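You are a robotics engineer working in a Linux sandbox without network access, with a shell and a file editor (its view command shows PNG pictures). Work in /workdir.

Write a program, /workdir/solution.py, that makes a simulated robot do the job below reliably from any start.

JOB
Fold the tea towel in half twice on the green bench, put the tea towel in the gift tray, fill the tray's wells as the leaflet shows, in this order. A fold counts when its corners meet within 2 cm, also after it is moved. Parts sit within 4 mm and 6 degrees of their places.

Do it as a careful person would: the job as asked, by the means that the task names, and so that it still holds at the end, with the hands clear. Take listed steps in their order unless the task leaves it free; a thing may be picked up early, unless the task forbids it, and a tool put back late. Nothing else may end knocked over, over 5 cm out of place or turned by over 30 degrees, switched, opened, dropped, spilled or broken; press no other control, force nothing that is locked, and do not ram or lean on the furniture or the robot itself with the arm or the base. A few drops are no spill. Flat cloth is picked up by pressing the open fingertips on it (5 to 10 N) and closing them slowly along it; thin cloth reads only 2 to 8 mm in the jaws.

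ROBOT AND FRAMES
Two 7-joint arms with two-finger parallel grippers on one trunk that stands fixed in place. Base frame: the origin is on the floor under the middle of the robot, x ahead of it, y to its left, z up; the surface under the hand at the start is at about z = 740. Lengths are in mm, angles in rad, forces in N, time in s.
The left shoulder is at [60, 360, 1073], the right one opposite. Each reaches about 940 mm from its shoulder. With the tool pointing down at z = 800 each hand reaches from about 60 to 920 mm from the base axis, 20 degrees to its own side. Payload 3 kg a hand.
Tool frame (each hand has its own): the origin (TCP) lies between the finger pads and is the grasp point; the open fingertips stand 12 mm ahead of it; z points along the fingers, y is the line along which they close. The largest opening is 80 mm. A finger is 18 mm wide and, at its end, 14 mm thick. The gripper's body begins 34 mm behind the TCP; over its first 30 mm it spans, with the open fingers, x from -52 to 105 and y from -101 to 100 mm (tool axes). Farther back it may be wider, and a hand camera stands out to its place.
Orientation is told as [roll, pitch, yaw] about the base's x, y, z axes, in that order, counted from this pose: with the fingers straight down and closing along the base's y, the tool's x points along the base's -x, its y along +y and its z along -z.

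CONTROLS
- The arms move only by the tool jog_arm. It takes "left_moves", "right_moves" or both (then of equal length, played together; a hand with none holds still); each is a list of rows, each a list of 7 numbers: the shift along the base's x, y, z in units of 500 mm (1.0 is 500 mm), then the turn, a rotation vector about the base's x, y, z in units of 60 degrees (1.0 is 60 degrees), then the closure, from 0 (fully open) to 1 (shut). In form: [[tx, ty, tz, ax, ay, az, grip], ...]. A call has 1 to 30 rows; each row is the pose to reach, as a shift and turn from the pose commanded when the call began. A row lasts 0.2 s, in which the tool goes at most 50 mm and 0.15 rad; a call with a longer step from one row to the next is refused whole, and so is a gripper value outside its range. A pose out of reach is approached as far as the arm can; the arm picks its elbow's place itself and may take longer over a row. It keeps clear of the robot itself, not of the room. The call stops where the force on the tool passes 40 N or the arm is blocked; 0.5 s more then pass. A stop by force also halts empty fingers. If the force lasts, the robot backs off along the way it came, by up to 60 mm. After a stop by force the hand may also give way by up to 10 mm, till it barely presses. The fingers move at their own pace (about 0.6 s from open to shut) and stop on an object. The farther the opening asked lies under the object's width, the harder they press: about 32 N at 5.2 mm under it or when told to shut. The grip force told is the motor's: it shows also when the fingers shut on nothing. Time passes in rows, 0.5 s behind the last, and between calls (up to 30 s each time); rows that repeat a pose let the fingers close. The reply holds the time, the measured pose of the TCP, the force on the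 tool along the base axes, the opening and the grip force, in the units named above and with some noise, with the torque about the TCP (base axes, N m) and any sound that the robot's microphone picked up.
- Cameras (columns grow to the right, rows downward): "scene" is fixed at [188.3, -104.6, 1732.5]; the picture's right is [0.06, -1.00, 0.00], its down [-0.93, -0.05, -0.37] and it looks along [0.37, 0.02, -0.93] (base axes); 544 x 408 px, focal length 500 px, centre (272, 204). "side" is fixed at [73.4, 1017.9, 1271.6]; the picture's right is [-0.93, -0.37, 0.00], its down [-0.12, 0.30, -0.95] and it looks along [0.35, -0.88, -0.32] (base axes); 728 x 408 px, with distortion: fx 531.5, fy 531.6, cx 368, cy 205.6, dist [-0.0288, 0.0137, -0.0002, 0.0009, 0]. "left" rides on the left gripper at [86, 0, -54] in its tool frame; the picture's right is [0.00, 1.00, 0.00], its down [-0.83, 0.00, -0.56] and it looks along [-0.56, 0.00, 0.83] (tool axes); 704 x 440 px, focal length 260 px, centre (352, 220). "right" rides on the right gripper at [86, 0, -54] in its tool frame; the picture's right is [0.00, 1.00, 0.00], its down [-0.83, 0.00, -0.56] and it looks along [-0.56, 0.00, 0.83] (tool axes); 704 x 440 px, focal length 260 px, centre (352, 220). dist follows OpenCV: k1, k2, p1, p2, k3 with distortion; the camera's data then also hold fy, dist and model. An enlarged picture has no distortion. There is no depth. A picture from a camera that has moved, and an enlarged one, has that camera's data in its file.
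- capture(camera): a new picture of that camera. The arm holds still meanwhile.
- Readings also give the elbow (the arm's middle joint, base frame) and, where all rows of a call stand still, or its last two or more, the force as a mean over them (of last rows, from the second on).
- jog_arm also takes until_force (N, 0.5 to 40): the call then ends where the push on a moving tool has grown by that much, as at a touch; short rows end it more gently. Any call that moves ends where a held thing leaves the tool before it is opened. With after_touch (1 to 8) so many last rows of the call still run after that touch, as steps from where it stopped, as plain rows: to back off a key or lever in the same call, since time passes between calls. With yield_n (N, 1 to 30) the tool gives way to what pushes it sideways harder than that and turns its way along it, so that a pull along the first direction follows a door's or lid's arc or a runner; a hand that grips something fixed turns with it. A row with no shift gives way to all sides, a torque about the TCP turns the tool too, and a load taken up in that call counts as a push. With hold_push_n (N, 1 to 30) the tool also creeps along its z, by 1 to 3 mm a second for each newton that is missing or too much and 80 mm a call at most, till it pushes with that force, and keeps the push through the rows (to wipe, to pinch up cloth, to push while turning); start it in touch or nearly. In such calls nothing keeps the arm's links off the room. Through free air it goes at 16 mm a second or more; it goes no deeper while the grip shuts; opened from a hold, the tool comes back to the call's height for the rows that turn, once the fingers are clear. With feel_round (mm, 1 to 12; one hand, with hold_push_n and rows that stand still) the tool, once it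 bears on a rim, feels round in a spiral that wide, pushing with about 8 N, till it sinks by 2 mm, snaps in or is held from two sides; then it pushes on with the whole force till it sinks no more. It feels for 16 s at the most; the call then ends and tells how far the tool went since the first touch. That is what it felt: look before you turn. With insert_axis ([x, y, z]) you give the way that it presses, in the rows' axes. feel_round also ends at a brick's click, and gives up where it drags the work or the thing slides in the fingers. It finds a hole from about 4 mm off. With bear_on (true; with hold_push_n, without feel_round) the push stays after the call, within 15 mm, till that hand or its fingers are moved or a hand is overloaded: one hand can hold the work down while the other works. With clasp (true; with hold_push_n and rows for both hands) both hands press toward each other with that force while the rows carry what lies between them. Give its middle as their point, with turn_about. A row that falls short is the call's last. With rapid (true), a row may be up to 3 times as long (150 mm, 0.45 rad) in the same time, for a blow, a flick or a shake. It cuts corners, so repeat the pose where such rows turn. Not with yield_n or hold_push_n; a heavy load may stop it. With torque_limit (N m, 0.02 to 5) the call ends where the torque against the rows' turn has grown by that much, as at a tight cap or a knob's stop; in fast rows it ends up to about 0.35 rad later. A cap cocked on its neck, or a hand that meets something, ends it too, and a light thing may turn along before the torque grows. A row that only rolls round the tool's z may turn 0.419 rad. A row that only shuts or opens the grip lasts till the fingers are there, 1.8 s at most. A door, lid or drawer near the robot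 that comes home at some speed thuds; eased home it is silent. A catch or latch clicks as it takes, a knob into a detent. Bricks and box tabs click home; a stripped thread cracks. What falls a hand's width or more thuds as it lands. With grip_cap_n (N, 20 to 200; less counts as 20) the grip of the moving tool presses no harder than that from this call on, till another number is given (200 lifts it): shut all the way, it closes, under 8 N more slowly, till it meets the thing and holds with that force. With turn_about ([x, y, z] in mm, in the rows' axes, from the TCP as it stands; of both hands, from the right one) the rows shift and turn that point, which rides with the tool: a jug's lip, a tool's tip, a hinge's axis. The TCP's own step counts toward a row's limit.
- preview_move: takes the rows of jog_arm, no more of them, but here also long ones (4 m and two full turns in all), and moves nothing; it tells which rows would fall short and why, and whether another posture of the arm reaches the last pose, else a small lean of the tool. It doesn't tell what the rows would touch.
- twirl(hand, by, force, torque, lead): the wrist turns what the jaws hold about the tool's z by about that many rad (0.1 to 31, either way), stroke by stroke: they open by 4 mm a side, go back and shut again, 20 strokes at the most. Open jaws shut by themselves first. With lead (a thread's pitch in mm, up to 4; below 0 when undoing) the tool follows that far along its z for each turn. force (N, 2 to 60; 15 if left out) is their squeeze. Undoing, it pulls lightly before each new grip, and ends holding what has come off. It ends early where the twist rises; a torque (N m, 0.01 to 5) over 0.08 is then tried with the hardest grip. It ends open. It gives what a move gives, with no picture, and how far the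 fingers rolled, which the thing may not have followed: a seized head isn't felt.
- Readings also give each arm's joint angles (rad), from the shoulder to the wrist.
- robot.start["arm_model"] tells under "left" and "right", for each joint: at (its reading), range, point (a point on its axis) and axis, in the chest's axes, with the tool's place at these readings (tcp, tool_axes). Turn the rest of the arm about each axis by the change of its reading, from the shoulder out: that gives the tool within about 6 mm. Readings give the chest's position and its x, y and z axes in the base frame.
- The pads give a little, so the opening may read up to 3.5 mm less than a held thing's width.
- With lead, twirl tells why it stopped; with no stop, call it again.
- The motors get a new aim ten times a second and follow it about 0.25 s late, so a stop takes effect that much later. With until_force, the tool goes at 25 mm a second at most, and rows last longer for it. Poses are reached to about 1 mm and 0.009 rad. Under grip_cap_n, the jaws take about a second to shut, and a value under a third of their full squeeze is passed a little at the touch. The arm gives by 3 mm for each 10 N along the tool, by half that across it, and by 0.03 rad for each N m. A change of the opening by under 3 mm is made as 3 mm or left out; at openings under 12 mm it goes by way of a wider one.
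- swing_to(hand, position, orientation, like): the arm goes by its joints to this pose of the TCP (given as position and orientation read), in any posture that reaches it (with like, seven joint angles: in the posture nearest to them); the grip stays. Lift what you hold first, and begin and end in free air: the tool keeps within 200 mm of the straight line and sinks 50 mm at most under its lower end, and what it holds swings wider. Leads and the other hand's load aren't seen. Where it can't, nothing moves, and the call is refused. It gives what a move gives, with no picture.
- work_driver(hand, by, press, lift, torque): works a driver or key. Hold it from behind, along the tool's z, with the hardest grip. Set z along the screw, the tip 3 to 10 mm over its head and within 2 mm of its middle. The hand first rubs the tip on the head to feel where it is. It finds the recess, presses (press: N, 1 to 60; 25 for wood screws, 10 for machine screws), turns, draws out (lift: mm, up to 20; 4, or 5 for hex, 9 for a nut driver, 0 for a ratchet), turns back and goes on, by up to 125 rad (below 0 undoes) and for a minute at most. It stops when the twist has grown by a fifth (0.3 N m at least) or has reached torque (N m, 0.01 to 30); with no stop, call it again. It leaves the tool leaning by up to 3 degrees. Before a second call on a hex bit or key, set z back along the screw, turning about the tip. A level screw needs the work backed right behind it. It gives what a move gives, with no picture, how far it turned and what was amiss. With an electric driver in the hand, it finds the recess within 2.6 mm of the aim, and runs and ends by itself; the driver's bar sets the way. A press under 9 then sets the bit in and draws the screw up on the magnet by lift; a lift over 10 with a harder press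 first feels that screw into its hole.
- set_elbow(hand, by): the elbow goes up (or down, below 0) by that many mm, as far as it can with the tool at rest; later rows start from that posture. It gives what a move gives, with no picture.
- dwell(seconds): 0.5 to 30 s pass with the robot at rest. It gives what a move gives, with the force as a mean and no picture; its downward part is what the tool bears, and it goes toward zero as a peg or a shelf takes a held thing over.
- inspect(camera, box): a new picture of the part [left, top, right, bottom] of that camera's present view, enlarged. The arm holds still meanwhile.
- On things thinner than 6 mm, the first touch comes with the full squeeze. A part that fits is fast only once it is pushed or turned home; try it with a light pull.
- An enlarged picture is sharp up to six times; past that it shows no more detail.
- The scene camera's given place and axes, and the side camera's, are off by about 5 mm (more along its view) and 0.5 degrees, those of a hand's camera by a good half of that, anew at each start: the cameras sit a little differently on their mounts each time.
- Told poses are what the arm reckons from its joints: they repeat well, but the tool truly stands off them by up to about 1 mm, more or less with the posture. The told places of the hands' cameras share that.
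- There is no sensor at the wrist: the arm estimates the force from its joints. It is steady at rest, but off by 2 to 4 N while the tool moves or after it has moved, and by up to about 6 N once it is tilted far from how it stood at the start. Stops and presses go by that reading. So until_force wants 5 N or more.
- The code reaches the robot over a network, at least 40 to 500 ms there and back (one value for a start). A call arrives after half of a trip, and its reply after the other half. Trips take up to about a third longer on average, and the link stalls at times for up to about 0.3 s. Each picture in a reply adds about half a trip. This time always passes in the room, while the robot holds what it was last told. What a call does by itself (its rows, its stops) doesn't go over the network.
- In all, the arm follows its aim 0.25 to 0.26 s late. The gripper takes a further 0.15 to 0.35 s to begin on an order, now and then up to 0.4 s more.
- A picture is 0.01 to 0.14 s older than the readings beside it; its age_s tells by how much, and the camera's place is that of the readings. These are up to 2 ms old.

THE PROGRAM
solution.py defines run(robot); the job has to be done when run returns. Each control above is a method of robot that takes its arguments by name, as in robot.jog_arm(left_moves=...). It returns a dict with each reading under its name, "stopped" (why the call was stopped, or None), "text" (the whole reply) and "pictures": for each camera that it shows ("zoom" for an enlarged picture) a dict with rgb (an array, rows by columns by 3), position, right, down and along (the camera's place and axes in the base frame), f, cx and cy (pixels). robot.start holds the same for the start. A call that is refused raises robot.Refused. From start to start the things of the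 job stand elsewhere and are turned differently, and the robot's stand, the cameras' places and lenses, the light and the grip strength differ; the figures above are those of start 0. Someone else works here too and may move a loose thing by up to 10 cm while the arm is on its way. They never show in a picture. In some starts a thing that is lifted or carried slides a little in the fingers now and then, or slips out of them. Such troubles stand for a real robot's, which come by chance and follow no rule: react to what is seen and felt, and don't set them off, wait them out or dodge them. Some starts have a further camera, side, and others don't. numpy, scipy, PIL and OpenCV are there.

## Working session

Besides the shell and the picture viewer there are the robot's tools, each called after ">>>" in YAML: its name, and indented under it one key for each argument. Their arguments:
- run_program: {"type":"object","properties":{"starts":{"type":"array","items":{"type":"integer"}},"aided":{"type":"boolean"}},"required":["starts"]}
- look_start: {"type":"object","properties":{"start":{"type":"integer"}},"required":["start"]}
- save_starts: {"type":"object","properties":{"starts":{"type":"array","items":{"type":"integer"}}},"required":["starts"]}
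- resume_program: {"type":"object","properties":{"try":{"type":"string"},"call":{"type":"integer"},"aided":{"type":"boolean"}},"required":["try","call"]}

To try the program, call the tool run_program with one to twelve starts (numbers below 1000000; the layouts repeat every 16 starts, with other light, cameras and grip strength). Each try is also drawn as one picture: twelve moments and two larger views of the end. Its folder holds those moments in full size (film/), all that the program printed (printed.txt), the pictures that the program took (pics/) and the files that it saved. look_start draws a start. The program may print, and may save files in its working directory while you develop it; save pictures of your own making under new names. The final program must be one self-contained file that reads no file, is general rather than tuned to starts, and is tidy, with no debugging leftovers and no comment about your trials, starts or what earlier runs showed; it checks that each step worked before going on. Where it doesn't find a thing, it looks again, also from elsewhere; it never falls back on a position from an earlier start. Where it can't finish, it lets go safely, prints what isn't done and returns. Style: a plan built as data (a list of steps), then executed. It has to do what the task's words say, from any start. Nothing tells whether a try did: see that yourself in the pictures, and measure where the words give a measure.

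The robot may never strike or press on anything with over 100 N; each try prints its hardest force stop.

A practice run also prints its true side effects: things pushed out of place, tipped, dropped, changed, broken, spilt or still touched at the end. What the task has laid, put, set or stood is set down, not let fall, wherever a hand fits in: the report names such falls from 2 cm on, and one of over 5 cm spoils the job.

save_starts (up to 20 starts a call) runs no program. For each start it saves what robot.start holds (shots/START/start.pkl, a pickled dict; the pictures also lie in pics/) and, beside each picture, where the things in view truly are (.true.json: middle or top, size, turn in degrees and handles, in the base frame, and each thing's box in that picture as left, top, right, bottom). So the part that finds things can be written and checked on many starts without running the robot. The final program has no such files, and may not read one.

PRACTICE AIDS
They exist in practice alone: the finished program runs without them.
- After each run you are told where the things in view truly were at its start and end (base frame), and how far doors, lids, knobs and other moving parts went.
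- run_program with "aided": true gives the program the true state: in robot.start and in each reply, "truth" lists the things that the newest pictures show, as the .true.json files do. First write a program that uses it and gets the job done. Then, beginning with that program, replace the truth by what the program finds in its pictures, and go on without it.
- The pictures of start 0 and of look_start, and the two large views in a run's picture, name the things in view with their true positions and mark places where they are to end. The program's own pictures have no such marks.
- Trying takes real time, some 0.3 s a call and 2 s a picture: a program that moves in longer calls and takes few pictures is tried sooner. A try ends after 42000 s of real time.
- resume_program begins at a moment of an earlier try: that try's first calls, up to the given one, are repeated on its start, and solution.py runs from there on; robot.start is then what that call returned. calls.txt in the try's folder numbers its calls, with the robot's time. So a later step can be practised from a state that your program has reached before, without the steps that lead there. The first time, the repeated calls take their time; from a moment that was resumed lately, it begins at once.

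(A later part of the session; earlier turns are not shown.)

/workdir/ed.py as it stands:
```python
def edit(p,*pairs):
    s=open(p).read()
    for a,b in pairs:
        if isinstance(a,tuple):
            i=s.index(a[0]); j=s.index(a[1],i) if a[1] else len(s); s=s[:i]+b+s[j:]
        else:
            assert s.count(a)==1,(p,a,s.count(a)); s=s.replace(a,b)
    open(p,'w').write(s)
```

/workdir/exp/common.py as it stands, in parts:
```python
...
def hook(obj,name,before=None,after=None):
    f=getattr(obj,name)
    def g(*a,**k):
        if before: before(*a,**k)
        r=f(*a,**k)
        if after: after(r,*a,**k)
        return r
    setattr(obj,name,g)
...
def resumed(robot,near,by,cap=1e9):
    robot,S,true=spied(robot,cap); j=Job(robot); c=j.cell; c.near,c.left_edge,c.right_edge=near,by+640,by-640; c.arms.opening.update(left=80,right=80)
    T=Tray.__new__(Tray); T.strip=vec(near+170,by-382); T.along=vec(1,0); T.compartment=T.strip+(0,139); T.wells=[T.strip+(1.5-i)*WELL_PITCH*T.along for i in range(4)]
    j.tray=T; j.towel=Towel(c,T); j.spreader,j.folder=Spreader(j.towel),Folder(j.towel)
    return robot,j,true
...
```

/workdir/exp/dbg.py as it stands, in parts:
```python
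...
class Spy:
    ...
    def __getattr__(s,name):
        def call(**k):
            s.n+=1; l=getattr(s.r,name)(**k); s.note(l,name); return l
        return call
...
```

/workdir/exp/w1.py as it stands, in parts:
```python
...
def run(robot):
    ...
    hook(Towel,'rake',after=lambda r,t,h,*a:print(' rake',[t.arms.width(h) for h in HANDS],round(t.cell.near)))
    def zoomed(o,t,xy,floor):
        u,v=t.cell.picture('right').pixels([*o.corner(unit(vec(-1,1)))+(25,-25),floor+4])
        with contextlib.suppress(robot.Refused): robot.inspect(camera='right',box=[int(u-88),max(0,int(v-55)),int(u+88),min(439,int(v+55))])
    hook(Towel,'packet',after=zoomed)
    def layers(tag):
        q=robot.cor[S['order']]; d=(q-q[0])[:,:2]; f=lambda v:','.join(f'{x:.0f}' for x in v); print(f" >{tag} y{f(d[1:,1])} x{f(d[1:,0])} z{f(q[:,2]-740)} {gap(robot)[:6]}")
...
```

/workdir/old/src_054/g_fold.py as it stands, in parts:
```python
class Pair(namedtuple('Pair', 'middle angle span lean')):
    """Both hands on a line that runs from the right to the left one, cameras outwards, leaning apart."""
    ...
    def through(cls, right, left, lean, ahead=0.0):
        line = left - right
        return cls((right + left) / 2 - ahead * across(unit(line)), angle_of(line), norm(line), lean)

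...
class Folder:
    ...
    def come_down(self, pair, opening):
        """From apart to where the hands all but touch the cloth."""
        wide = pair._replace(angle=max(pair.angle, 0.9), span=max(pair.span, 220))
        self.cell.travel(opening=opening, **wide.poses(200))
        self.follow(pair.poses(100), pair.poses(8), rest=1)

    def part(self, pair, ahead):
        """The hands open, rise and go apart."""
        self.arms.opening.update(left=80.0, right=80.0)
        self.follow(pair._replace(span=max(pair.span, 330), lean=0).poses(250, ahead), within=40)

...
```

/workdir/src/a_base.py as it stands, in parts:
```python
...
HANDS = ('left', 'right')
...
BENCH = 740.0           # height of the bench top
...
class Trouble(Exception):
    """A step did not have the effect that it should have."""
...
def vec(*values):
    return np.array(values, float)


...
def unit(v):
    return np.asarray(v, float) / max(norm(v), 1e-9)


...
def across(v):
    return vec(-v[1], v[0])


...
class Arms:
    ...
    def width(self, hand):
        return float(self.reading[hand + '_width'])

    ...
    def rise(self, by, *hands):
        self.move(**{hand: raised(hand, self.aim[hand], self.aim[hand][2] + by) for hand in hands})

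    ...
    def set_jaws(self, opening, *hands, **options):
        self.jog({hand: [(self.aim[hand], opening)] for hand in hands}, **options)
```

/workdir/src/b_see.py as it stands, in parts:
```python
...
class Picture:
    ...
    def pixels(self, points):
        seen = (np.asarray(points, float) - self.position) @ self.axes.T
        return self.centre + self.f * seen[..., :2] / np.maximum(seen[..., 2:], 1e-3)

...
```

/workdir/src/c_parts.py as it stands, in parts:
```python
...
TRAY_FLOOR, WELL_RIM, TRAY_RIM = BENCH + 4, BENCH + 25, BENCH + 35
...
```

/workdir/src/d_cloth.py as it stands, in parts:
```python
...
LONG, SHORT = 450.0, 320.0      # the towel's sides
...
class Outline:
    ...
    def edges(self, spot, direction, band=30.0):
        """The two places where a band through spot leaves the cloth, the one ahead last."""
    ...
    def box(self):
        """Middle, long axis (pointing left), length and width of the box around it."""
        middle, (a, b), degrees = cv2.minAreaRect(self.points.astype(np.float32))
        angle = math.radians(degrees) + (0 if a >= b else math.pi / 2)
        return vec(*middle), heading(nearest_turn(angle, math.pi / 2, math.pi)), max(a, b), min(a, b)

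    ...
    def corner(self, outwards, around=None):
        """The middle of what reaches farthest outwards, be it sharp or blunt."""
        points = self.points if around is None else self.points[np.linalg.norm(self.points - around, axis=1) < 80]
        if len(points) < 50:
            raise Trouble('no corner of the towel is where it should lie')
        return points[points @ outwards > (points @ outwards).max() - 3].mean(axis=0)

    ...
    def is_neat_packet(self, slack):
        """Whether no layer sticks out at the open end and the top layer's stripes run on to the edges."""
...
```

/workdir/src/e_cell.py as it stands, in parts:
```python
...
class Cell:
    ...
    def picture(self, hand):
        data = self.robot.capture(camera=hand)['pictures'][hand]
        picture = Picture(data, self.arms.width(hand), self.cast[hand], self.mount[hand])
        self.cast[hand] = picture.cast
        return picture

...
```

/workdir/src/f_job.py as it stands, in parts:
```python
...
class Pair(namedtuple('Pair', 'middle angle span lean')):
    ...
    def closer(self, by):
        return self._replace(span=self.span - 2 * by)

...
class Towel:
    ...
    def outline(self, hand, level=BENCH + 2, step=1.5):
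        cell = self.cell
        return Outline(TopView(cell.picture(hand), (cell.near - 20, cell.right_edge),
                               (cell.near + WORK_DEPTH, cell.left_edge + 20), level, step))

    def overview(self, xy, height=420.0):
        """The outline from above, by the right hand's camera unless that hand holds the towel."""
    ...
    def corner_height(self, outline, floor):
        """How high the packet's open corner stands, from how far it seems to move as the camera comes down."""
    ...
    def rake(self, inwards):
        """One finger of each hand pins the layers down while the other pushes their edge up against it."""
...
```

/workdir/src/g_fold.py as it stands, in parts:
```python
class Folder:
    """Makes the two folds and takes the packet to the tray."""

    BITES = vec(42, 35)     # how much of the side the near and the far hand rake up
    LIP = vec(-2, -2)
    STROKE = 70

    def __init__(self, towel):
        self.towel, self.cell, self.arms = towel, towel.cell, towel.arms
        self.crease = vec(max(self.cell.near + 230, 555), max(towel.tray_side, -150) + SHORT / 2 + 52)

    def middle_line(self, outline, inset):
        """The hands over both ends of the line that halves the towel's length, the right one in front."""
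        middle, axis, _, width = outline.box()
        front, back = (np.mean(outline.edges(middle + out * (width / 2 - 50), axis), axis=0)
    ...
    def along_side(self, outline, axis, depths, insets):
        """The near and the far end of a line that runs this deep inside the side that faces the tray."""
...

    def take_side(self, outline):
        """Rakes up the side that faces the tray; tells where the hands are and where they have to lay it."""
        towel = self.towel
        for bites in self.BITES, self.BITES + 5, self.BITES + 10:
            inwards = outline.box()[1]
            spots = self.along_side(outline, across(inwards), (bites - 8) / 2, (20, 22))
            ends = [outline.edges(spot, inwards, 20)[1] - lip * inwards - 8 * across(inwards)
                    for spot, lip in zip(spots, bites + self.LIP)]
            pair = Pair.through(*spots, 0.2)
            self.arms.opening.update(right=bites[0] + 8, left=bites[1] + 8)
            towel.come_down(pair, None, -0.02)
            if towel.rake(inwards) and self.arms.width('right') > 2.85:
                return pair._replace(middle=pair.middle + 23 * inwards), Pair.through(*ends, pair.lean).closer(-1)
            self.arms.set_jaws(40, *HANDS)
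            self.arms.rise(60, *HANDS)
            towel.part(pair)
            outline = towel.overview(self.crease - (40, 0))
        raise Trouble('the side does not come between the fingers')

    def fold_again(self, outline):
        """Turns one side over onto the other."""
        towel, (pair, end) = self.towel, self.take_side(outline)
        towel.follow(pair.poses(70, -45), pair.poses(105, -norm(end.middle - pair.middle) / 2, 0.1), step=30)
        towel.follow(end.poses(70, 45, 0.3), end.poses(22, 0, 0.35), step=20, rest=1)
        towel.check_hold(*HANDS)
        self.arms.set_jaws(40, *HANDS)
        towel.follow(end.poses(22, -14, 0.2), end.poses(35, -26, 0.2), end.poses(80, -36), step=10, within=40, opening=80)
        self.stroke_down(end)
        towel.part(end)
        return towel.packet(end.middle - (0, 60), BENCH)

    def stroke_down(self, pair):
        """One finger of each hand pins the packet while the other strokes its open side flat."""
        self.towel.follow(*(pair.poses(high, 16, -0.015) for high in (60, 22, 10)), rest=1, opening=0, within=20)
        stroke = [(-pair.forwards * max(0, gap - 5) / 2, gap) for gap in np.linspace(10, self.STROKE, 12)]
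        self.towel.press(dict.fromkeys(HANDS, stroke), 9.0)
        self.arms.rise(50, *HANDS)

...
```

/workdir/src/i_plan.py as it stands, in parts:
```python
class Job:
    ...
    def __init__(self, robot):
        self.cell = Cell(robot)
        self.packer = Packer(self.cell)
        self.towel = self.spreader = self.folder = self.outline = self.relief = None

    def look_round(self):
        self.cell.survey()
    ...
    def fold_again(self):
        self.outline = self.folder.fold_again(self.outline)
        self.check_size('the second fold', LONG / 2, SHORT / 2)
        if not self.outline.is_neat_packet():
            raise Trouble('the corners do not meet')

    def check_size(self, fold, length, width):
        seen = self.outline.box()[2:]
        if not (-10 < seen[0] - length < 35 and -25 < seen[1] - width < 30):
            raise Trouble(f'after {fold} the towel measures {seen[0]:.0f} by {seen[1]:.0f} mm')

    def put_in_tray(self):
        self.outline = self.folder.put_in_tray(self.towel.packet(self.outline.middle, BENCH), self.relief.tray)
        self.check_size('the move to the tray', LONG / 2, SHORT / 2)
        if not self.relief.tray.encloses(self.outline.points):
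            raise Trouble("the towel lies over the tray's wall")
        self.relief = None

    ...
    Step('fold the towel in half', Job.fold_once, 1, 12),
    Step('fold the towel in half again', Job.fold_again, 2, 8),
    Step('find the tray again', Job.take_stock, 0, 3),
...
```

View /workdir/v/a.png

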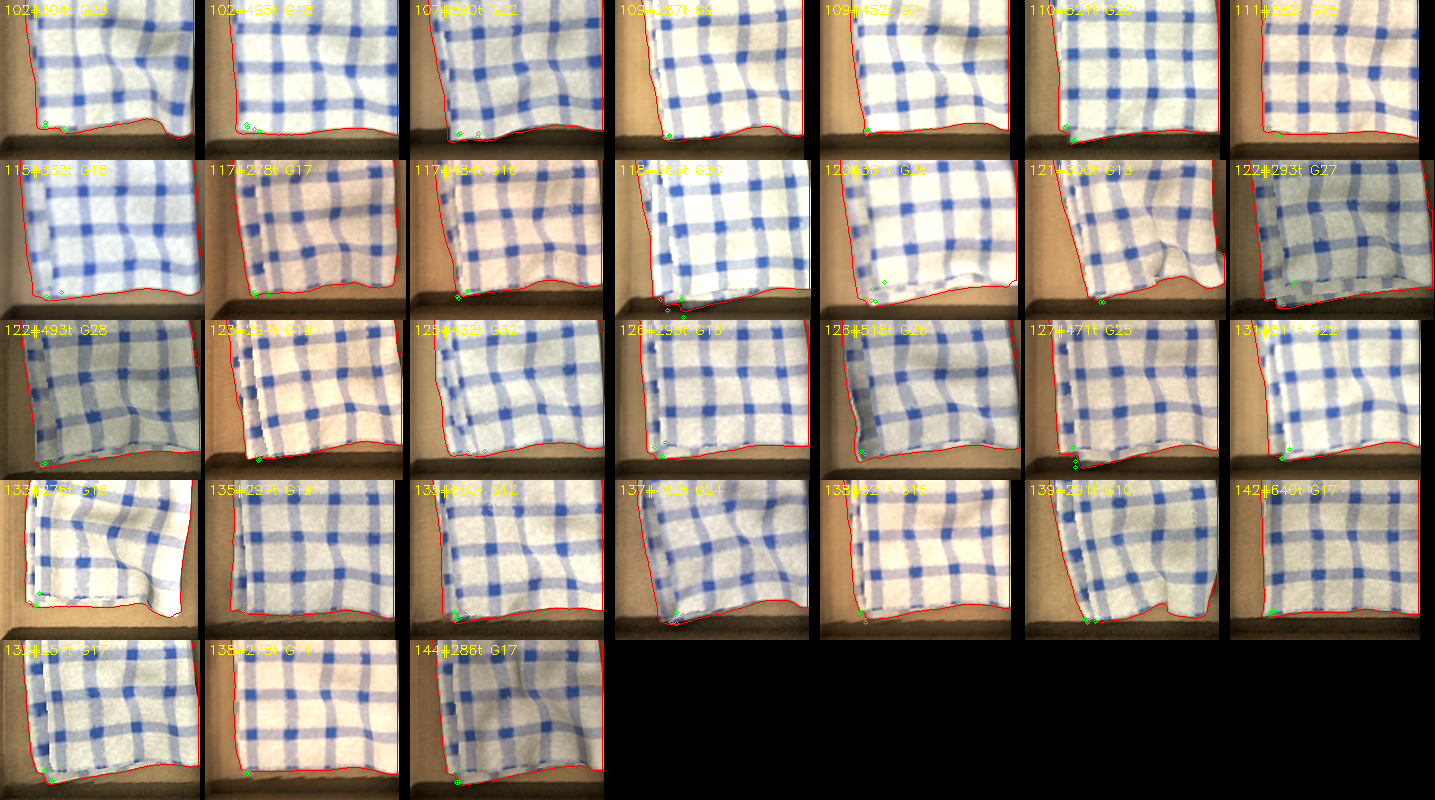

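```bash
cd /workdir; cat > e1.py <<'E'
from ed import edit
s=open('src/g_fold.py').read()
a=s.index("    def take_side("); b=s.index("    def fold_again(")
edit('src/g_fold.py',
("""    BITES = vec(42, 35)     # how much of the side the near and the far hand rake up
    LIP = vec(-2, -2)
    STROKE = 70
""","""    BITES = vec(42, 35)     # how much of the side the near and the far hand rake up
"""),
(s[a:b],'''    def take_side(self, outline, slack):
        """Rakes up the side that faces the tray; tells where the hands are and where they have to lay it."""
        towel, inwards = self.towel, outline.box()[1]
        spots = self.along_side(outline, across(inwards), (self.BITES - 8) / 2, (20, 22))
        ends = [outline.edges(spot, inwards, 20)[1] - (bite - 2) * inwards + 3 * across(inwards)
                for spot, bite in zip(spots, self.BITES)]
        pair = Pair.through(*spots, 0.2)
        self.arms.opening.update(right=self.BITES[0] + 8, left=self.BITES[1] + 8)
        towel.come_down(pair, None, -0.02)
        if not (towel.rake(inwards) and 3.7 - 0.2 * slack < self.arms.width('right') < 10.5 + slack):
            self.arms.set_jaws(40, *HANDS)
            self.arms.rise(60, *HANDS)
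            towel.part(pair)
            raise Trouble('the fingers have not got both layers of the side')
        return pair._replace(middle=pair.middle + 23 * inwards), Pair.through(*ends, pair.lean).closer(-1)

'''),
("def fold_again(self, outline):","def fold_again(self, outline, slack):"),
("self.take_side(outline)","self.take_side(outline, slack)"),
("np.linspace(10, self.STROKE, 12)","np.linspace(10, 70, 12)"))
edit('src/i_plan.py',
("""        self.towel = self.spreader = self.folder = self.outline = self.relief = None
""","""        self.towel = self.spreader = self.folder = self.outline = self.relief = None
        self.attempts = 0       # at the second fold
"""),
("""        self.outline = self.folder.fold_again(self.outline)
        self.check_size('the second fold', LONG / 2, SHORT / 2)
        if not self.outline.is_neat_packet():
            raise Trouble('the corners do not meet')

    def check_size(self, fold, length, width):
        seen = self.outline.box()[2:]
        if not (-10 < seen[0] - length < 35 and -25 < seen[1] - width < 30):
            raise Trouble(f'after {fold} the towel measures {seen[0]:.0f} by {seen[1]:.0f} mm')
""","""        self.attempts += 1
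        self.outline = self.folder.fold_again(self.outline, self.slack())
        self.check_packet('the second fold', BENCH, self.slack())

    def slack(self):
        \"\"\"The checks keep a margin to what the job allows; a towel that is creased from refolding gets some of it.\"\"\"
        return float(np.clip(self.attempts - 2, 0, 5))

    def check_size(self, move, length, width):
        seen = self.outline.box()[2:]
        if not (-10 < seen[0] - length < 35 and -25 < seen[1] - width < 30):
            raise Trouble(f'after {move} the towel measures {seen[0]:.0f} by {seen[1]:.0f} mm')

    def check_packet(self, move, floor, slack):
        self.check_size(move, LONG / 2, SHORT / 2)
        if not self.outline.is_neat_packet(slack):
            raise Trouble(f'after {move} the corners do not meet')
        height = self.towel.corner_height(self.outline, floor)
        if height > 19.5 + self.slack() / 2 + slack / 8:
            raise Trouble(f'after {move} a corner stands {height:.0f} mm high')
"""),
("        self.check_size('the move to the tray', LONG / 2, SHORT / 2)\n","        self.check_packet('the move to the tray', TRAY_FLOOR, 9 + self.slack())\n"),
("Job.fold_again, 2, 8)","Job.fold_again, 2, 12)"))
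edit('exp/w1.py',
("""    def zoomed(o,t,xy,floor):
        u,v=t.cell.picture('right').pixels([*o.corner(unit(vec(-1,1)))+(25,-25),floor+4])
        with contextlib.suppress(robot.Refused): robot.inspect(camera='right',box=[int(u-88),max(0,int(v-55)),int(u+88),min(439,int(v+55))])
    hook(Towel,'packet',after=zoomed)
""","""    hook(Towel,'corner_height',after=lambda r,*a:print(f' >height {r:.1f}'))
"""))
E
python e1.py; cat mk.sh pv.sh; cat exp/m1.py; cat mock.py | head -80
```

```text
#!/bin/bash
cd /workdir; cat src/[a-y]_*.py exp/dbg.py exp/common.py exp/zig.py exp/$1.py > solution.py; python -m pyflakes solution.py 2>/dev/null || python -m py_compile solution.py; date
#!/bin/bash
cd /workdir; ./mk.sh $1 >/dev/null; echo "$2" >> solution.py
def run(robot):
    robot,j,true=resumed(robot,330,-50); t,s=j.towel,j.spreader
    s.lay_afresh(t.find(),0); s.turn_over(t.find(),0); s.shake_out(t.find(),1)
    j.spread()
# offline smoke test: kinematic robot, flat painted towel that cycles through shapes
import sys,pickle,os,runpy,numpy as np,cv2,math
from scipy.spatial.transform import Rotation as Rot
R0=np.diag([-1.,1.,-1.])
class Refused(Exception): pass
class Mock:
    Refused=Refused
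    def __init__(s,shapes):
        s.start=pickle.load(open('/workdir/shots/0/start.pkl','rb')); s.t=0; s.shapes=shapes; s.k=0
        s.p={h:np.array(s.start[h+'_position'],float) for h in('left','right')}; s.R={h:R0.copy() for h in s.p}; s.w={h:80. for h in s.p}; s.hold={h:False for h in s.p}
        s.start['truth']=s.truth()
    def truth(s): return [dict(name='tea towel',own_corners=[[0,0,741]]*4,lies_open=.3,top_z=900)]+[t for t in __import__('json').load(open('/workdir/shots/0/pics/000_scene.true.json'))['things'] if t['name']!='tea towel']
    def reply(s,stopped=None):
        d=dict(time=s.t,stopped=stopped,text='',pictures={},truth=s.truth())
        for h in s.p: d.update({h+'_position':s.p[h].tolist(),h+'_orientation':Rot.from_matrix(s.R[h]@R0).as_euler('xyz').tolist(),h+'_width':s.w[h],h+'_ft_force':[0,0,0],h+'_torque':[0,0,0],h+'_finger_force':0,h+'_joint angles':[0]*7})
        return d
    def dwell(s,seconds): return s.reply()
    def jog_arm(s,left_moves=None,right_moves=None,**k):
        if left_moves and right_moves: assert len(left_moves)==len(right_moves)
        for h,m in(('left',left_moves),('right',right_moves)):
            if not m: continue
            assert 1<=len(m)<=30; m=np.array(m); lim=3 if k.get('rapid') else 1
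            d=np.diff(np.vstack([np.zeros(3),m[:,:3]]),axis=0)*500; assert np.linalg.norm(d,axis=1).max()<=50.01*lim,d
            r=[Rot.identity()]+[Rot.from_rotvec(x*math.pi/3) for x in m[:,3:6]]
            assert max((b*a.inv()).magnitude() for a,b in zip(r,r[1:]))<=0.1501*lim
            s.p[h]=s.p[h]+m[-1,:3]*500; s.R[h]=r[-1].as_matrix()@s.R[h]; w=80*(1-m[-1,6])
            if 'hold_push_n' in k: s.p[h][2]=754
            if s.hold[h] and w>20 and h=='left': s.k+=1
            s.hold[h]=w<3; s.w[h]=max(w,3.0); n=len(m)
        s.t+=0.2*n+.5; return s.reply('touch' if 'until_force' in k else None)
    def capture(s,camera):
        if camera not in s.p: return dict(pictures={camera:s.start['pictures']['scene']},text='',stopped=None)
        R=s.R[camera]; pos=s.p[camera]+R@[86,0,-54]; ax=[R@v for v in([0,1,0],[-.8253,0,-.5646],[-.5646,0,.8253])]
        v,u=np.indices((440,704)); ray=((u-352)/260)[...,None]*ax[0]+((v-220)/260)[...,None]*ax[1]+ax[2]
        P=pos+ray*((742-pos[2])/np.minimum(ray[...,2:],-1e-3)); x,y=P[...,0],P[...,1]
        im=np.full((440,704,3),120,np.uint8); im[(x>330)&(x<1060)&(abs(y+50)<640)]=(90,115,92)
        cx,cy,a,b,ang=s.shapes[min(s.k,len(s.shapes)-1)]; X=(x-cx)*math.cos(ang)+(y-cy)*math.sin(ang); Y=-(x-cx)*math.sin(ang)+(y-cy)*math.cos(ang)
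        m=(abs(X)<a/2)&(abs(Y)<b/2); im[m]=(130,125,118); im[m&((X%40<10)|(Y%40<10))]=(70,80,120)
        return dict(pictures={camera:dict(rgb=im,position=pos,right=ax[0],down=ax[1],along=ax[2],f=260,cx=352,cy=220)},text='',stopped=None)
shapes=eval(sys.argv[1]) if len(sys.argv)>1 else [(500,200,180,300,.3),(500,300,200,400,.4),(500,300,120,350,.1),(510,330,250,450,0),(510,330,320,450,0)]
os.makedirs('/tmp/mk',exist_ok=True); os.chdir('/tmp/mk'); r=Mock(shapes)
runpy.run_path('/workdir/solution.py')['run'](r); print('mock ok',r.t)
```

```bash
cd /workdir; cat > e1.py <<'E'
from ed import edit
edit('src/i_plan.py',
("if height > 19.5 + self.slack() / 2 + slack / 8:","if height > 19.5 + slack / 8:"),
("TRAY_FLOOR, 9 + self.slack())","TRAY_FLOOR, 9)"))
edit('exp/dbg.py',("            s.n+=1; l=getattr","            if s.t>PAR.get('hard',1e9): raise Enough\n            s.n+=1; l=getattr"))
E
python e1.py; ./pv.sh m1 "PAR={}"; python mock.py "[(510,330,300,430,0)]*3+[(510,330,324,455,0)]" | tail -2
cat > exp/m2.py <<'E'
def run(robot):
    robot,j,true=resumed(robot,330,-50); t=j.towel; j.relief=namedtuple('R','tray')(j.tray); j.attempts=9
    j.outline=t.overview(vec(450,30))
    try: j.fold_again()
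    except Trouble as e: __import__('sys').stdout.write(str(e)+'\n')
    __import__('sys').stdout.write(f'{t.corner_height(j.outline,BENCH)}\n')
E
./pv.sh m2 "PAR={}"; python mock.py "[(450,30,228,322,0),(450,110,228,164,0)]" | tail -5; ./pv.sh w1 "PAR=dict(cap=1350,hard=1560)"
```

```text
mock ok 101.4
0.3786786342367905
mock ok 45.6
```

>>> run_program:
  starts: [152,153,154,156,157,158,159,161,162,163,164,167]
  aided: true

```text
start 152: the program ran to its end; ended at 1375 s after 529 calls; force stops 0; side effects: none; picture: runs/165_start152/film.png
truly, at the start (base frame, mm): tea towel middle [589.0, 253.0, 759.0], its own corners [[551.0, 177.0, 741.0], [627.0, 156.0, 741.0], [574.0, 331.0, 741.0], [508.0, 360.0, 741.0]], 26% lying open; green bench top [745.0, 0.0, 740.0], turned 90.0 degrees; gift tray top [550.0, -243.0, 744.0], turned 90.0 degrees; copper cup middle [661.0, -60.0, 770.0], turned 137.0 degrees; copper cup middle [758.0, -225.0, 770.0], turned -139.0 degrees; tea tin middle [805.0, -10.0, 775.0], turned 116.0 degrees; pocket flask middle [778.0, -418.0, 820.0], turned 134.0 degrees; gift tray middle [550.0, -280.0, 757.0], turned -90.0 degrees
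truly, at the end (base frame, mm): tea towel middle [553.0, 170.0, 760.0], its own corners [[528.0, 158.0, 784.0], [492.0, 242.0, 748.0], [554.0, 269.0, 745.0], [509.0, 168.0, 769.0]], 16% lying open; green bench top [745.0, 0.0, 740.0], turned 90.0 degrees; gift tray top [550.0, -243.0, 744.0], turned 90.0 degrees; copper cup middle [561.0, -571.0, 770.0], turned 139.0 degrees; copper cup middle [758.0, -225.0, 770.0], turned -139.0 degrees; tea tin middle [651.0, -572.0, 775.0], turned 94.0 degrees; pocket flask middle [441.0, -571.0, 820.0], turned 133.0 degrees

start 153: the program ran to its end; ended at 1527 s after 593 calls; force stops 0; side effects: none; picture: runs/165_start153/film.png
truly, at the start (base frame, mm): tea towel middle [618.0, 42.0, 757.0], its own corners [[529.0, 1.0, 741.0], [578.0, -72.0, 741.0], [660.0, 151.0, 741.0], [642.0, 190.0, 741.0]], 26% lying open; green bench top [795.0, -100.0, 740.0], turned 90.0 degrees; gift tray top [600.0, -343.0, 744.0], turned 90.0 degrees; copper cup middle [803.0, -202.0, 770.0], turned -45.0 degrees; copper cup middle [733.0, -113.0, 770.0], turned -43.0 degrees; tea tin middle [883.0, -505.0, 775.0], turned 59.0 degrees; pocket flask middle [805.0, -439.0, 820.0], turned 115.0 degrees
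truly, at the end (base frame, mm): tea towel middle [656.0, 188.0, 744.0], its own corners [[782.0, -33.0, 741.0], [529.0, -38.0, 741.0], [501.0, 409.0, 751.0], [811.0, 401.0, 751.0]], 86% lying open; green bench top [795.0, -100.0, 740.0], turned 90.0 degrees; gift tray top [600.0, -343.0, 744.0], turned 90.0 degrees; copper cup middle [699.0, -651.0, 770.0], turned -47.0 degrees; copper cup middle [758.0, -576.0, 770.0], turned -41.0 degrees; tea tin middle [607.0, -651.0, 775.0], turned 87.0 degrees; pocket flask middle [489.0, -651.0, 820.0], turned 116.0 degrees

start 154: the program ran to its end; ended at 1075 s after 465 calls; force stops 0; side effects: none; picture: runs/165_start154/film.png
truly, at the start (base frame, mm): tea towel middle [442.0, 311.0, 760.0], its own corners [[369.0, 252.0, 741.0], [430.0, 189.0, 743.0], [471.0, 426.0, 741.0], [377.0, 399.0, 741.0]], 25% lying open; green bench top [645.0, 100.0, 740.0], turned 90.0 degrees; gift tray top [450.0, -143.0, 744.0], turned 90.0 degrees; copper cup middle [710.0, -24.0, 770.0], turned 68.0 degrees; copper cup middle [703.0, -132.0, 770.0], turned 119.0 degrees; tea tin middle [498.0, 54.0, 775.0], turned 158.0 degrees; pocket flask middle [541.0, 152.0, 820.0], turned -77.0 degrees; gift tray middle [450.0, -180.0, 757.0], turned -90.0 degrees; gift leaflet middle [871.0, 0.0, 873.0], turned -91.0 degrees; large mug box middle [940.0, -340.0, 840.0], turned -88.0 degrees
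truly, at the end (base frame, mm): tea towel middle [447.0, -151.0, 750.0], its own corners [[340.0, -86.0, 760.0], [342.0, -83.0, 745.0], [342.0, -83.0, 751.0], [339.0, -83.0, 759.0]], 24% lying open; green bench top [645.0, 100.0, 740.0], turned 90.0 degrees; gift tray top [450.0, -143.0, 744.0], turned 90.0 degrees; copper cup middle [417.0, -282.0, 774.0], turned 71.0 degrees; copper cup middle [348.0, -283.0, 774.0], turned 121.0 degrees; tea tin middle [485.0, -282.0, 779.0], turned 148.0 degrees; pocket flask middle [552.0, -282.0, 824.0], turned -80.0 degrees; gift tray middle [450.0, -180.0, 757.0], turned -90.0 degrees

start 156: the program ran to its end; ended at 1564 s after 645 calls; force stops 2, the hardest at 56 N; side effects: gt cup is still touched; picture: runs/165_start156/film.png
truly, at the start (base frame, mm): tea towel middle [414.0, 227.0, 755.0], its own corners [[376.0, 155.0, 741.0], [448.0, 114.0, 745.0], [373.0, 339.0, 741.0], [305.0, 349.0, 741.0]], 30% lying open; green bench top [645.0, 0.0, 740.0], turned 90.0 degrees; gift tray top [450.0, -243.0, 744.0], turned 90.0 degrees; copper cup middle [716.0, -53.0, 770.0], turned -96.0 degrees; copper cup middle [708.0, -138.0, 770.0], turned 49.0 degrees; tea tin middle [730.0, -265.0, 775.0], turned 8.0 degrees; pocket flask middle [619.0, -82.0, 820.0], turned 153.0 degrees; gift tray middle [450.0, -280.0, 757.0], turned -90.0 degrees; large mug box middle [940.0, -440.0, 840.0], turned -88.0 degrees
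truly, at the end (base frame, mm): tea towel middle [451.0, -252.0, 750.0], its own corners [[340.0, -183.0, 752.0], [348.0, -178.0, 746.0], [347.0, -177.0, 748.0], [344.0, -181.0, 747.0]], 25% lying open; green bench top [645.0, 0.0, 740.0], turned 90.0 degrees; gift tray top [452.0, -244.0, 744.0], turned 89.0 degrees; copper cup middle [348.0, -382.0, 818.0], turned -97.0 degrees; copper cup middle [417.0, -383.0, 774.0], turned 33.0 degrees; tea tin middle [485.0, -383.0, 779.0], turned 7.0 degrees; pocket flask middle [552.0, -384.0, 824.0], turned 151.0 degrees; gift tray middle [452.0, -281.0, 757.0], turned -91.0 degrees

start 157: the program ran to its end; ended at 1389 s after 559 calls; force stops 0; side effects: none; picture: runs/165_start157/film.png
truly, at the start (base frame, mm): tea towel middle [535.0, 164.0, 758.0], its own corners [[487.0, 84.0, 741.0], [578.0, 65.0, 742.0], [505.0, 246.0, 741.0], [397.0, 157.0, 743.0]], 27% lying open; green bench top [695.0, -50.0, 740.0], turned 90.0 degrees; gift tray top [500.0, -293.0, 744.0], turned 90.0 degrees; copper cup middle [558.0, -52.0, 770.0], turned 6.0 degrees; copper cup middle [664.0, -107.0, 770.0], turned -70.0 degrees; tea tin middle [742.0, -363.0, 775.0], turned -110.0 degrees; pocket flask middle [721.0, -209.0, 820.0], turned -83.0 degrees; gift tray middle [500.0, -330.0, 757.0], turned -90.0 degrees
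truly, at the end (base frame, mm): tea towel middle [585.0, 260.0, 745.0], its own corners [[728.0, 469.0, 748.0], [421.0, 460.0, 741.0], [539.0, 66.0, 749.0], [648.0, 39.0, 749.0]], 74% lying open; green bench top [695.0, -50.0, 740.0], turned 90.0 degrees; gift tray top [500.0, -293.0, 744.0], turned 90.0 degrees; copper cup middle [693.0, -623.0, 770.0], turned 3.0 degrees; copper cup middle [602.0, -623.0, 770.0], turned -67.0 degrees; tea tin middle [394.0, -622.0, 775.0], turned -108.0 degrees; pocket flask middle [483.0, -624.0, 820.0], turned -81.0 degrees

start 158: the program ran to its end; ended at 1282 s after 540 calls; force stops 0; side effects: none; picture: runs/165_start158/film.png
truly, at the start (base frame, mm): tea towel middle [537.0, 359.0, 759.0], its own corners [[463.0, 284.0, 741.0], [571.0, 268.0, 741.0], [516.0, 459.0, 744.0], [419.0, 413.0, 741.0]], 31% lying open; green bench top [745.0, 100.0, 740.0], turned 90.0 degrees; gift tray top [550.0, -143.0, 744.0], turned 90.0 degrees; copper cup middle [614.0, 73.0, 770.0], turned -106.0 degrees; copper cup middle [794.0, 39.0, 770.0], turned -26.0 degrees; tea tin middle [756.0, -54.0, 775.0], turned 26.0 degrees; pocket flask middle [774.0, -317.0, 820.0], turned 109.0 degrees; gift tray middle [550.0, -180.0, 757.0], turned -90.0 degrees
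truly, at the end (base frame, mm): tea towel middle [544.0, -150.0, 749.0], its own corners [[434.0, -87.0, 754.0], [433.0, -86.0, 748.0], [430.0, -84.0, 750.0], [431.0, -82.0, 752.0]], 25% lying open; green bench top [745.0, 100.0, 740.0], turned 90.0 degrees; gift tray top [551.0, -143.0, 744.0], turned 90.0 degrees; copper cup middle [450.0, -282.0, 774.0], turned -109.0 degrees; copper cup middle [518.0, -283.0, 774.0], turned -81.0 degrees; tea tin middle [586.0, -282.0, 779.0], turned 23.0 degrees; pocket flask middle [653.0, -283.0, 824.0], turned 107.0 degrees; gift tray middle [551.0, -180.0, 757.0], turned -90.0 degrees

start 159: the program ran to its end; ended at 1473 s after 584 calls; force stops 2, the hardest at 58 N; side effects: none; picture: runs/165_start159/film.png
truly, at the start (base frame, mm): tea towel middle [606.0, 340.0, 758.0], its own corners [[534.0, 269.0, 741.0], [620.0, 225.0, 742.0], [624.0, 463.0, 741.0], [576.0, 510.0, 741.0]], 26% lying open; green bench top [695.0, 100.0, 740.0], turned 90.0 degrees; gift tray top [500.0, -143.0, 744.0], turned 90.0 degrees; copper cup middle [704.0, -74.0, 770.0], turned -81.0 degrees; copper cup middle [662.0, 34.0, 770.0], turned -51.0 degrees; tea tin middle [755.0, -294.0, 775.0], turned 1.0 degrees; pocket flask middle [725.0, -218.0, 820.0], turned -85.0 degrees; gift tray middle [500.0, -180.0, 757.0], turned -90.0 degrees
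truly, at the end (base frame, mm): tea towel middle [539.0, 421.0, 756.0], its own corners [[519.0, 605.0, 748.0], [473.0, 363.0, 741.0], [495.0, 401.0, 741.0], [551.0, 528.0, 741.0]], 23% lying open; green bench top [695.0, 100.0, 740.0], turned 90.0 degrees; gift tray top [500.0, -143.0, 744.0], turned 90.0 degrees; copper cup middle [681.0, -162.0, 770.0], turned -83.0 degrees; copper cup middle [598.0, -470.0, 770.0], turned -50.0 degrees; tea tin middle [389.0, -471.0, 775.0], turned 23.0 degrees; pocket flask middle [478.0, -471.0, 820.0], turned -84.0 degrees

start 161: the program ran to its end; ended at 949 s after 436 calls; force stops 0; side effects: none; picture: runs/165_start161/film.png
truly, at the start (base frame, mm): tea towel middle [582.0, 227.0, 761.0], its own corners [[524.0, 174.0, 741.0], [620.0, 85.0, 760.0], [581.0, 300.0, 741.0], [516.0, 327.0, 741.0]], 23% lying open; green bench top [695.0, 50.0, 740.0], turned 90.0 degrees; gift tray top [500.0, -193.0, 744.0], turned 90.0 degrees; copper cup middle [716.0, -289.0, 770.0], turned -160.0 degrees; copper cup middle [691.0, -25.0, 770.0], turned 61.0 degrees; tea tin middle [722.0, -112.0, 775.0], turned 131.0 degrees; pocket flask middle [613.0, 61.0, 820.0], turned 61.0 degrees; gift tray middle [500.0, -230.0, 757.0], turned -90.0 degrees
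truly, at the end (base frame, mm): tea towel middle [491.0, -199.0, 751.0], its own corners [[389.0, -121.0, 749.0], [387.0, -122.0, 749.0], [382.0, -130.0, 753.0], [388.0, -124.0, 745.0]], 25% lying open; green bench top [695.0, 50.0, 740.0], turned 90.0 degrees; gift tray top [487.0, -187.0, 744.0], turned 89.0 degrees; copper cup middle [382.0, -324.0, 774.0], turned -153.0 degrees; copper cup middle [450.0, -324.0, 774.0], turned 62.0 degrees; tea tin middle [517.0, -326.0, 779.0], turned 74.0 degrees; pocket flask middle [585.0, -328.0, 824.0], turned 55.0 degrees; gift tray middle [486.0, -224.0, 757.0], turned -91.0 degrees

start 162: the program ran to its end; ended at 1054 s after 452 calls; force stops 0; side effects: none; picture: runs/165_start162/film.png
truly, at the start (base frame, mm): tea towel middle [666.0, 248.0, 759.0], its own corners [[600.0, 189.0, 741.0], [662.0, 140.0, 741.0], [646.0, 372.0, 741.0], [665.0, 402.0, 741.0]], 25% lying open; green bench top [795.0, 50.0, 740.0], turned 90.0 degrees; gift tray top [600.0, -193.0, 744.0], turned 90.0 degrees; copper cup middle [806.0, -86.0, 770.0], turned -12.0 degrees; copper cup middle [777.0, 85.0, 770.0], turned -46.0 degrees; tea tin middle [791.0, -182.0, 775.0], turned -96.0 degrees; pocket flask middle [907.0, -266.0, 820.0], turned -160.0 degrees; gift tray middle [600.0, -230.0, 757.0], turned -90.0 degrees
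truly, at the end (base frame, mm): tea towel middle [594.0, -202.0, 750.0], its own corners [[490.0, -124.0, 747.0], [480.0, -128.0, 755.0], [478.0, -140.0, 750.0], [493.0, -128.0, 745.0]], 26% lying open; green bench top [795.0, 50.0, 740.0], turned 90.0 degrees; gift tray top [600.0, -193.0, 744.0], turned 90.0 degrees; copper cup middle [568.0, -332.0, 774.0], turned -16.0 degrees; copper cup middle [500.0, -332.0, 774.0], turned -79.0 degrees; tea tin middle [635.0, -331.0, 779.0], turned -96.0 degrees; pocket flask middle [703.0, -332.0, 824.0], turned -158.0 degrees; gift tray middle [600.0, -230.0, 757.0], turned -90.0 degrees

start 163: the program ran to its end; ended at 966 s after 436 calls; force stops 0; side effects: none; picture: runs/165_start163/film.png
truly, at the start (base frame, mm): tea towel middle [570.0, 185.0, 756.0], its own corners [[531.0, 103.0, 741.0], [623.0, 82.0, 741.0], [521.0, 299.0, 741.0], [490.0, 235.0, 743.0]], 27% lying open; green bench top [795.0, 0.0, 740.0], turned 90.0 degrees; gift tray top [600.0, -243.0, 744.0], turned 90.0 degrees; copper cup middle [926.0, -311.0, 770.0], turned -48.0 degrees; copper cup middle [694.0, -3.0, 770.0], turned 41.0 degrees; tea tin middle [827.0, -456.0, 775.0], turned 28.0 degrees; pocket flask middle [841.0, -196.0, 820.0], turned 140.0 degrees; gift tray middle [600.0, -280.0, 757.0], turned -90.0 degrees
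truly, at the end (base frame, mm): tea towel middle [597.0, -254.0, 748.0], its own corners [[492.0, -177.0, 748.0], [489.0, -177.0, 754.0], [486.0, -189.0, 756.0], [493.0, -178.0, 746.0]], 25% lying open; green bench top [795.0, 0.0, 740.0], turned 90.0 degrees; gift tray top [600.0, -243.0, 744.0], turned 90.0 degrees; copper cup middle [567.0, -382.0, 774.0], turned -65.0 degrees; copper cup middle [498.0, -382.0, 774.0], turned 64.0 degrees; tea tin middle [634.0, -383.0, 779.0], turned 28.0 degrees; pocket flask middle [701.0, -382.0, 824.0], turned 138.0 degrees; gift tray middle [600.0, -280.0, 757.0], turned -90.0 degrees

start 164: the program ran to its end; ended at 1456 s after 554 calls; force stops 4, the hardest at 65 N; side effects: none; picture: runs/165_start164/film.png
truly, at the start (base frame, mm): tea towel middle [423.0, 206.0, 757.0], its own corners [[384.0, 123.0, 741.0], [470.0, 92.0, 741.0], [375.0, 312.0, 741.0], [327.0, 231.0, 748.0]], 29% lying open; green bench top [595.0, 50.0, 740.0], turned 90.0 degrees; gift tray top [400.0, -193.0, 744.0], turned 90.0 degrees; copper cup middle [655.0, -164.0, 770.0], turned 138.0 degrees; copper cup middle [638.0, 12.0, 770.0], turned -98.0 degrees; tea tin middle [488.0, -7.0, 775.0], turned 15.0 degrees; pocket flask middle [666.0, -290.0, 820.0], turned -115.0 degrees; gift tray middle [400.0, -230.0, 757.0], turned -90.0 degrees
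truly, at the end (base frame, mm): tea towel middle [497.0, 328.0, 744.0], its own corners [[626.0, 114.0, 745.0], [371.0, 127.0, 762.0], [362.0, 558.0, 741.0], [611.0, 526.0, 741.0]], 79% lying open; green bench top [595.0, 50.0, 740.0], turned 90.0 degrees; gift tray top [400.0, -193.0, 744.0], turned 90.0 degrees; copper cup middle [655.0, -164.0, 770.0], turned 138.0 degrees; copper cup middle [566.0, -507.0, 770.0], turned -95.0 degrees; tea tin middle [476.0, -507.0, 775.0], turned 14.0 degrees; pocket flask middle [356.0, -508.0, 820.0], turned -114.0 degrees

start 167: the program ran to its end; ended at 1255 s after 459 calls; force stops 1, the hardest at 48 N; side effects: none; picture: runs/165_start167/film.png
truly, at the start (base frame, mm): tea towel middle [551.0, 345.0, 758.0], its own corners [[474.0, 295.0, 741.0], [547.0, 245.0, 741.0], [571.0, 463.0, 741.0], [491.0, 441.0, 748.0]], 27% lying open; green bench top [645.0, 100.0, 740.0], turned 90.0 degrees; gift tray top [450.0, -143.0, 744.0], turned 90.0 degrees; copper cup middle [656.0, -18.0, 770.0], turned 32.0 degrees; copper cup middle [499.0, 68.0, 770.0], turned -149.0 degrees; tea tin middle [680.0, -127.0, 775.0], turned 78.0 degrees; pocket flask middle [647.0, -230.0, 820.0], turned -120.0 degrees; gift tray middle [450.0, -180.0, 757.0], turned -90.0 degrees; large mug box middle [940.0, -340.0, 840.0], turned -88.0 degrees; gift leaflet middle [871.0, 72.0, 873.0], turned -81.0 degrees
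truly, at the end (base frame, mm): tea towel middle [442.0, -156.0, 751.0], its own corners [[328.0, -111.0, 762.0], [327.0, -95.0, 746.0], [326.0, -95.0, 747.0], [331.0, -99.0, 757.0]], 25% lying open; green bench top [645.0, 100.0, 740.0], turned 90.0 degrees; gift tray top [453.0, -145.0, 744.0], turned 89.0 degrees; copper cup middle [418.0, -283.0, 774.0], turned 31.0 degrees; copper cup middle [350.0, -283.0, 774.0], turned -142.0 degrees; tea tin middle [486.0, -284.0, 779.0], turned 78.0 degrees; pocket flask middle [554.0, -286.0, 824.0], turned -118.0 degrees; gift tray middle [453.0, -182.0, 757.0], turned -91.0 degrees
```

```bash
cd /workdir; for d in runs/165_start*; do echo "== $(basename $d)"; grep -hE '^##.*( >fold| >tray| >height| rake|first [0-9].*GAP|second [0-9].*GAP|tray [0-9].*GAP|Could not|While|CRASH|enough|job is done|survey only|cannot| lower .* ([3-9]|[12][0-9])\.[0-9] up)' $d/log.txt | cut -d' ' -f2- | sed 's/ \[\[.*\]\]//; s/Could not fold the towel in half again/X2/' | cut -c1-150; done
```

```text
== 165_start152
#231 576s first 331x231  GAPS 2 4 [-1,2,3] [-1,1,2] 
#236 594s  rake [3.1, 3.9] 380
#248 622s  >fold y1,4,0 x0,-14,-8 z4,6,8,10 GAP 15
#248 622s second 242x172 w166,170 l233,235 GAP 15 
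#248 622s X2: after the second fold the corners do not meet.
#499 1285s first 332x231  GAPS 3 3 [-1,3,1] [-1,2,2] 
#504 1303s  rake [3.1, 3.6] 380
#507 1308s X2: the fingers have not got both layers of the side.
#529 1374s enough
== 165_start153
#238 564s first 328x230  GAPS 5 5 [1,4,2] [2,-1,5] 
#243 581s  rake [4.3, 5.4] 428
#255 608s  >fold y-1,-3,-8 x1,-11,-7 z1,6,9,11 GAP 15
#255 608s second 240x166 w165,162 l233,232 GAP 15 
#255 608s X2: after the second fold the corners do not meet.
#444 1130s first 328x232  GAPS 3 5 [3,4,2] [1,1,3] 
#449 1148s  rake [2.4, 12.2] 428
#452 1154s X2: the fingers have not got both layers of the side.
#593 1527s enough
== 165_start154
#42 83s Could not stand the parts clear of the folding place: the hand met something at the copper cup.
#279 666s first 332x232  GAPS 3 15 [-1,2,2] [4,-1,14] 
#284 683s  rake [3.9, 4.8] 280
#296 710s  >fold y1,6,-2 x2,-6,-2 z1,4,13,13 GAP 15
#296 710s second 241x169 w168,166 l229,237 GAP 15 
#298 714s  >height 12.4
#335 811s  >tray y-1,-1,-4 x0,-3,-3 z5,11,19,20 GAP 16
#335 811s tray 239x172 w167,160 l231,224 GAP 16 [ 3. -4.]
#337 814s  >height 14.4
#390 918s Could not stand the tea tin in well 2: the right hand stayed 169 mm short: out of reach.
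#465 1075s The job is done.
== 165_start156
#491 1203s first 334x232  GAPS 3 4 [0,2,2] [3,2,1] 
#496 1221s  rake [2.4, 5.4] 288
#508 1250s  >fold y2,1,-6 x1,-7,-6 z1,2,3,11 GAP 14
#508 1250s second 243x170 w168,163 l230,235 GAP 14 
#510 1254s  >height 8.7
#542 1339s  >tray y1,-3,-5 x0,-4,-8 z6,7,7,12 GAP 11
#542 1339s tray 242x168 w165,153 l235,228 GAP 11 [ -0. -13.]
#544 1342s  >height 8.3
#594 1442s  lower tea tin 13.1 up48
#645 1564s enough
== 165_start157
#227 506s first 331x231  GAPS 2 3 [0,0,2] [-1,-2,2] 
#233 525s  rake [3.7, 3.3] 332
#236 531s X2: the fingers have not got both layers of the side.
#418 1001s first 332x228  GAPS 4 7 [-1,7,1] [1,2,3] 
#424 1020s  rake [3.3, 11.5] 332
#427 1025s X2: the fingers have not got both layers of the side.
#559 1388s enough
== 165_start158
#336 840s first 332x230  GAPS 2 3 [-1,1,2] [0,2,2] 
#341 858s  rake [3.0, 5.1] 384
#354 889s  >fold y2,6,2 x1,-7,0 z3,5,7,10 GAP 10
#354 889s second 239x168 w167,167 l230,234 GAP 10 
#356 892s  >height 9.5
#392 980s  >tray y2,4,-1 x-3,-2,0 z8,10,12,14 GAP 6 
#392 980s tray 233x176 w170,165 l230,228 GAP 6 [-2. -8.]
#394 983s  >height 10.2
#465 1128s Could not stand the copper cup in well 3: the copper cup is not between the fingers.
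#540 1282s The job is done.
== 165_start159
#91 174s Could not stand the parts clear of the folding place: the copper cup is not between the fingers.
#495 1218s first 332x231  GAPS 2 4 [1,3,2] [1,-1,2] 
#500 1235s  rake [2.8, 5.3] 328
#511 1259s  >fold y-3,9,4 x-2,2,5 z1,2,18,10 GAP 20
#511 1259s second 241x175 w171,168 l227,237 GAP 20 
#511 1259s X2: after the second fold the corners do not meet.
#584 1473s enough
== 165_start161
#67 130s Could not stand the parts clear of the folding place: the hand met something at the copper cup.
#214 476s first 332x231  GAPS 2 8 [0,1,2] [2,-2,8] 
#220 495s  rake [2.8, 4.5] 332
#232 522s  >fold y-1,4,-7 x0,-4,-5 z1,3,3,7 GAP 12
#232 522s second 242x169 w167,163 l230,237 GAP 12 
#234 525s  >height 8.5
#270 614s  >tray y3,2,-6 x1,-1,-6 z5,9,9,13 GAP 12
#270 614s tray 245x175 w166,159 l237,220 GAP 12 [ 5. -2.]
#272 616s  >height 12.2
#322 711s  lower tea tin 28.4 up48
#323 728s Could not stand the tea tin in well 2: the tea tin does not go into its well.
#326 734s  lower tea tin 8.6 up48
#363 806s Could not stand the tea tin in well 2: the right hand stayed 182 mm short: out of reach.
#436 949s The job is done.
== 165_start162
#277 684s first 333x232  GAPS 2 3 [0,1,2] [-2,0,2] 
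#283 703s  rake [2.9, 5.8] 428
#295 730s  >fold y-1,5,-5 x-3,-14,-9 z1,2,9,13 GAP 17
#295 730s second 243x174 w170,173 l232,235 GAP 17 
#297 734s  >height 11.5
#332 816s  >tray y4,1,-12 x-3,-13,-15 z5,7,15,10 GAP 20
#332 816s tray 246x178 w172,163 l237,224 GAP 20 [-2. -3.]
#334 819s  >height 12.9
#452 1054s The job is done.
== 165_start163
#263 601s first 333x233  GAPS 2 6 [1,2,6] [0,0,2] 
#268 618s  rake [2.4, 8.4] 424
#280 644s  >fold y0,3,-6 x0,-5,-3 z2,3,11,11 GAP 11
#280 644s second 241x174 w170,168 l232,234 GAP 11 
#282 647s  >height 15.0
#318 736s  >tray y1,1,-11 x-1,-4,-7 z6,8,14,16 GAP 16
#318 736s tray 241x178 w175,167 l239,229 GAP 16 [  3. -10.]
#320 739s  >height 14.6
#436 966s The job is done.
== 165_start164
#258 621s Could not spread the towel: the towel is nowhere to be seen.
#471 1208s first 329x228  GAPS 4 5 [3,3,2] [0,3,2] 
#476 1226s  rake [2.6, 2.3] 236
#479 1232s X2: the fingers have not got both layers of the side.
#554 1456s enough
== 165_start167
#277 785s first 330x230  GAPS 2 2 [0,0,2] [-1,-2,1] 
#283 806s  rake [3.3, 5.0] 284
#295 836s  >fold y-1,-1,-14 x0,0,1 z1,3,12,18 GAP 22
#295 836s second 234x169 w166,161 l228,232 GAP 22 
#297 840s  >height 12.8
#335 944s  >tray y0,-3,-16 x-1,4,1 z6,7,17,23 GAP 23
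#335 944s tray 241x167 w148,164 l233,237 GAP 23 [ -8. -11.]
#337 948s  >height 13.1
#414 1132s  lower copper cup 17.3 up48
#459 1255s The job is done.
```

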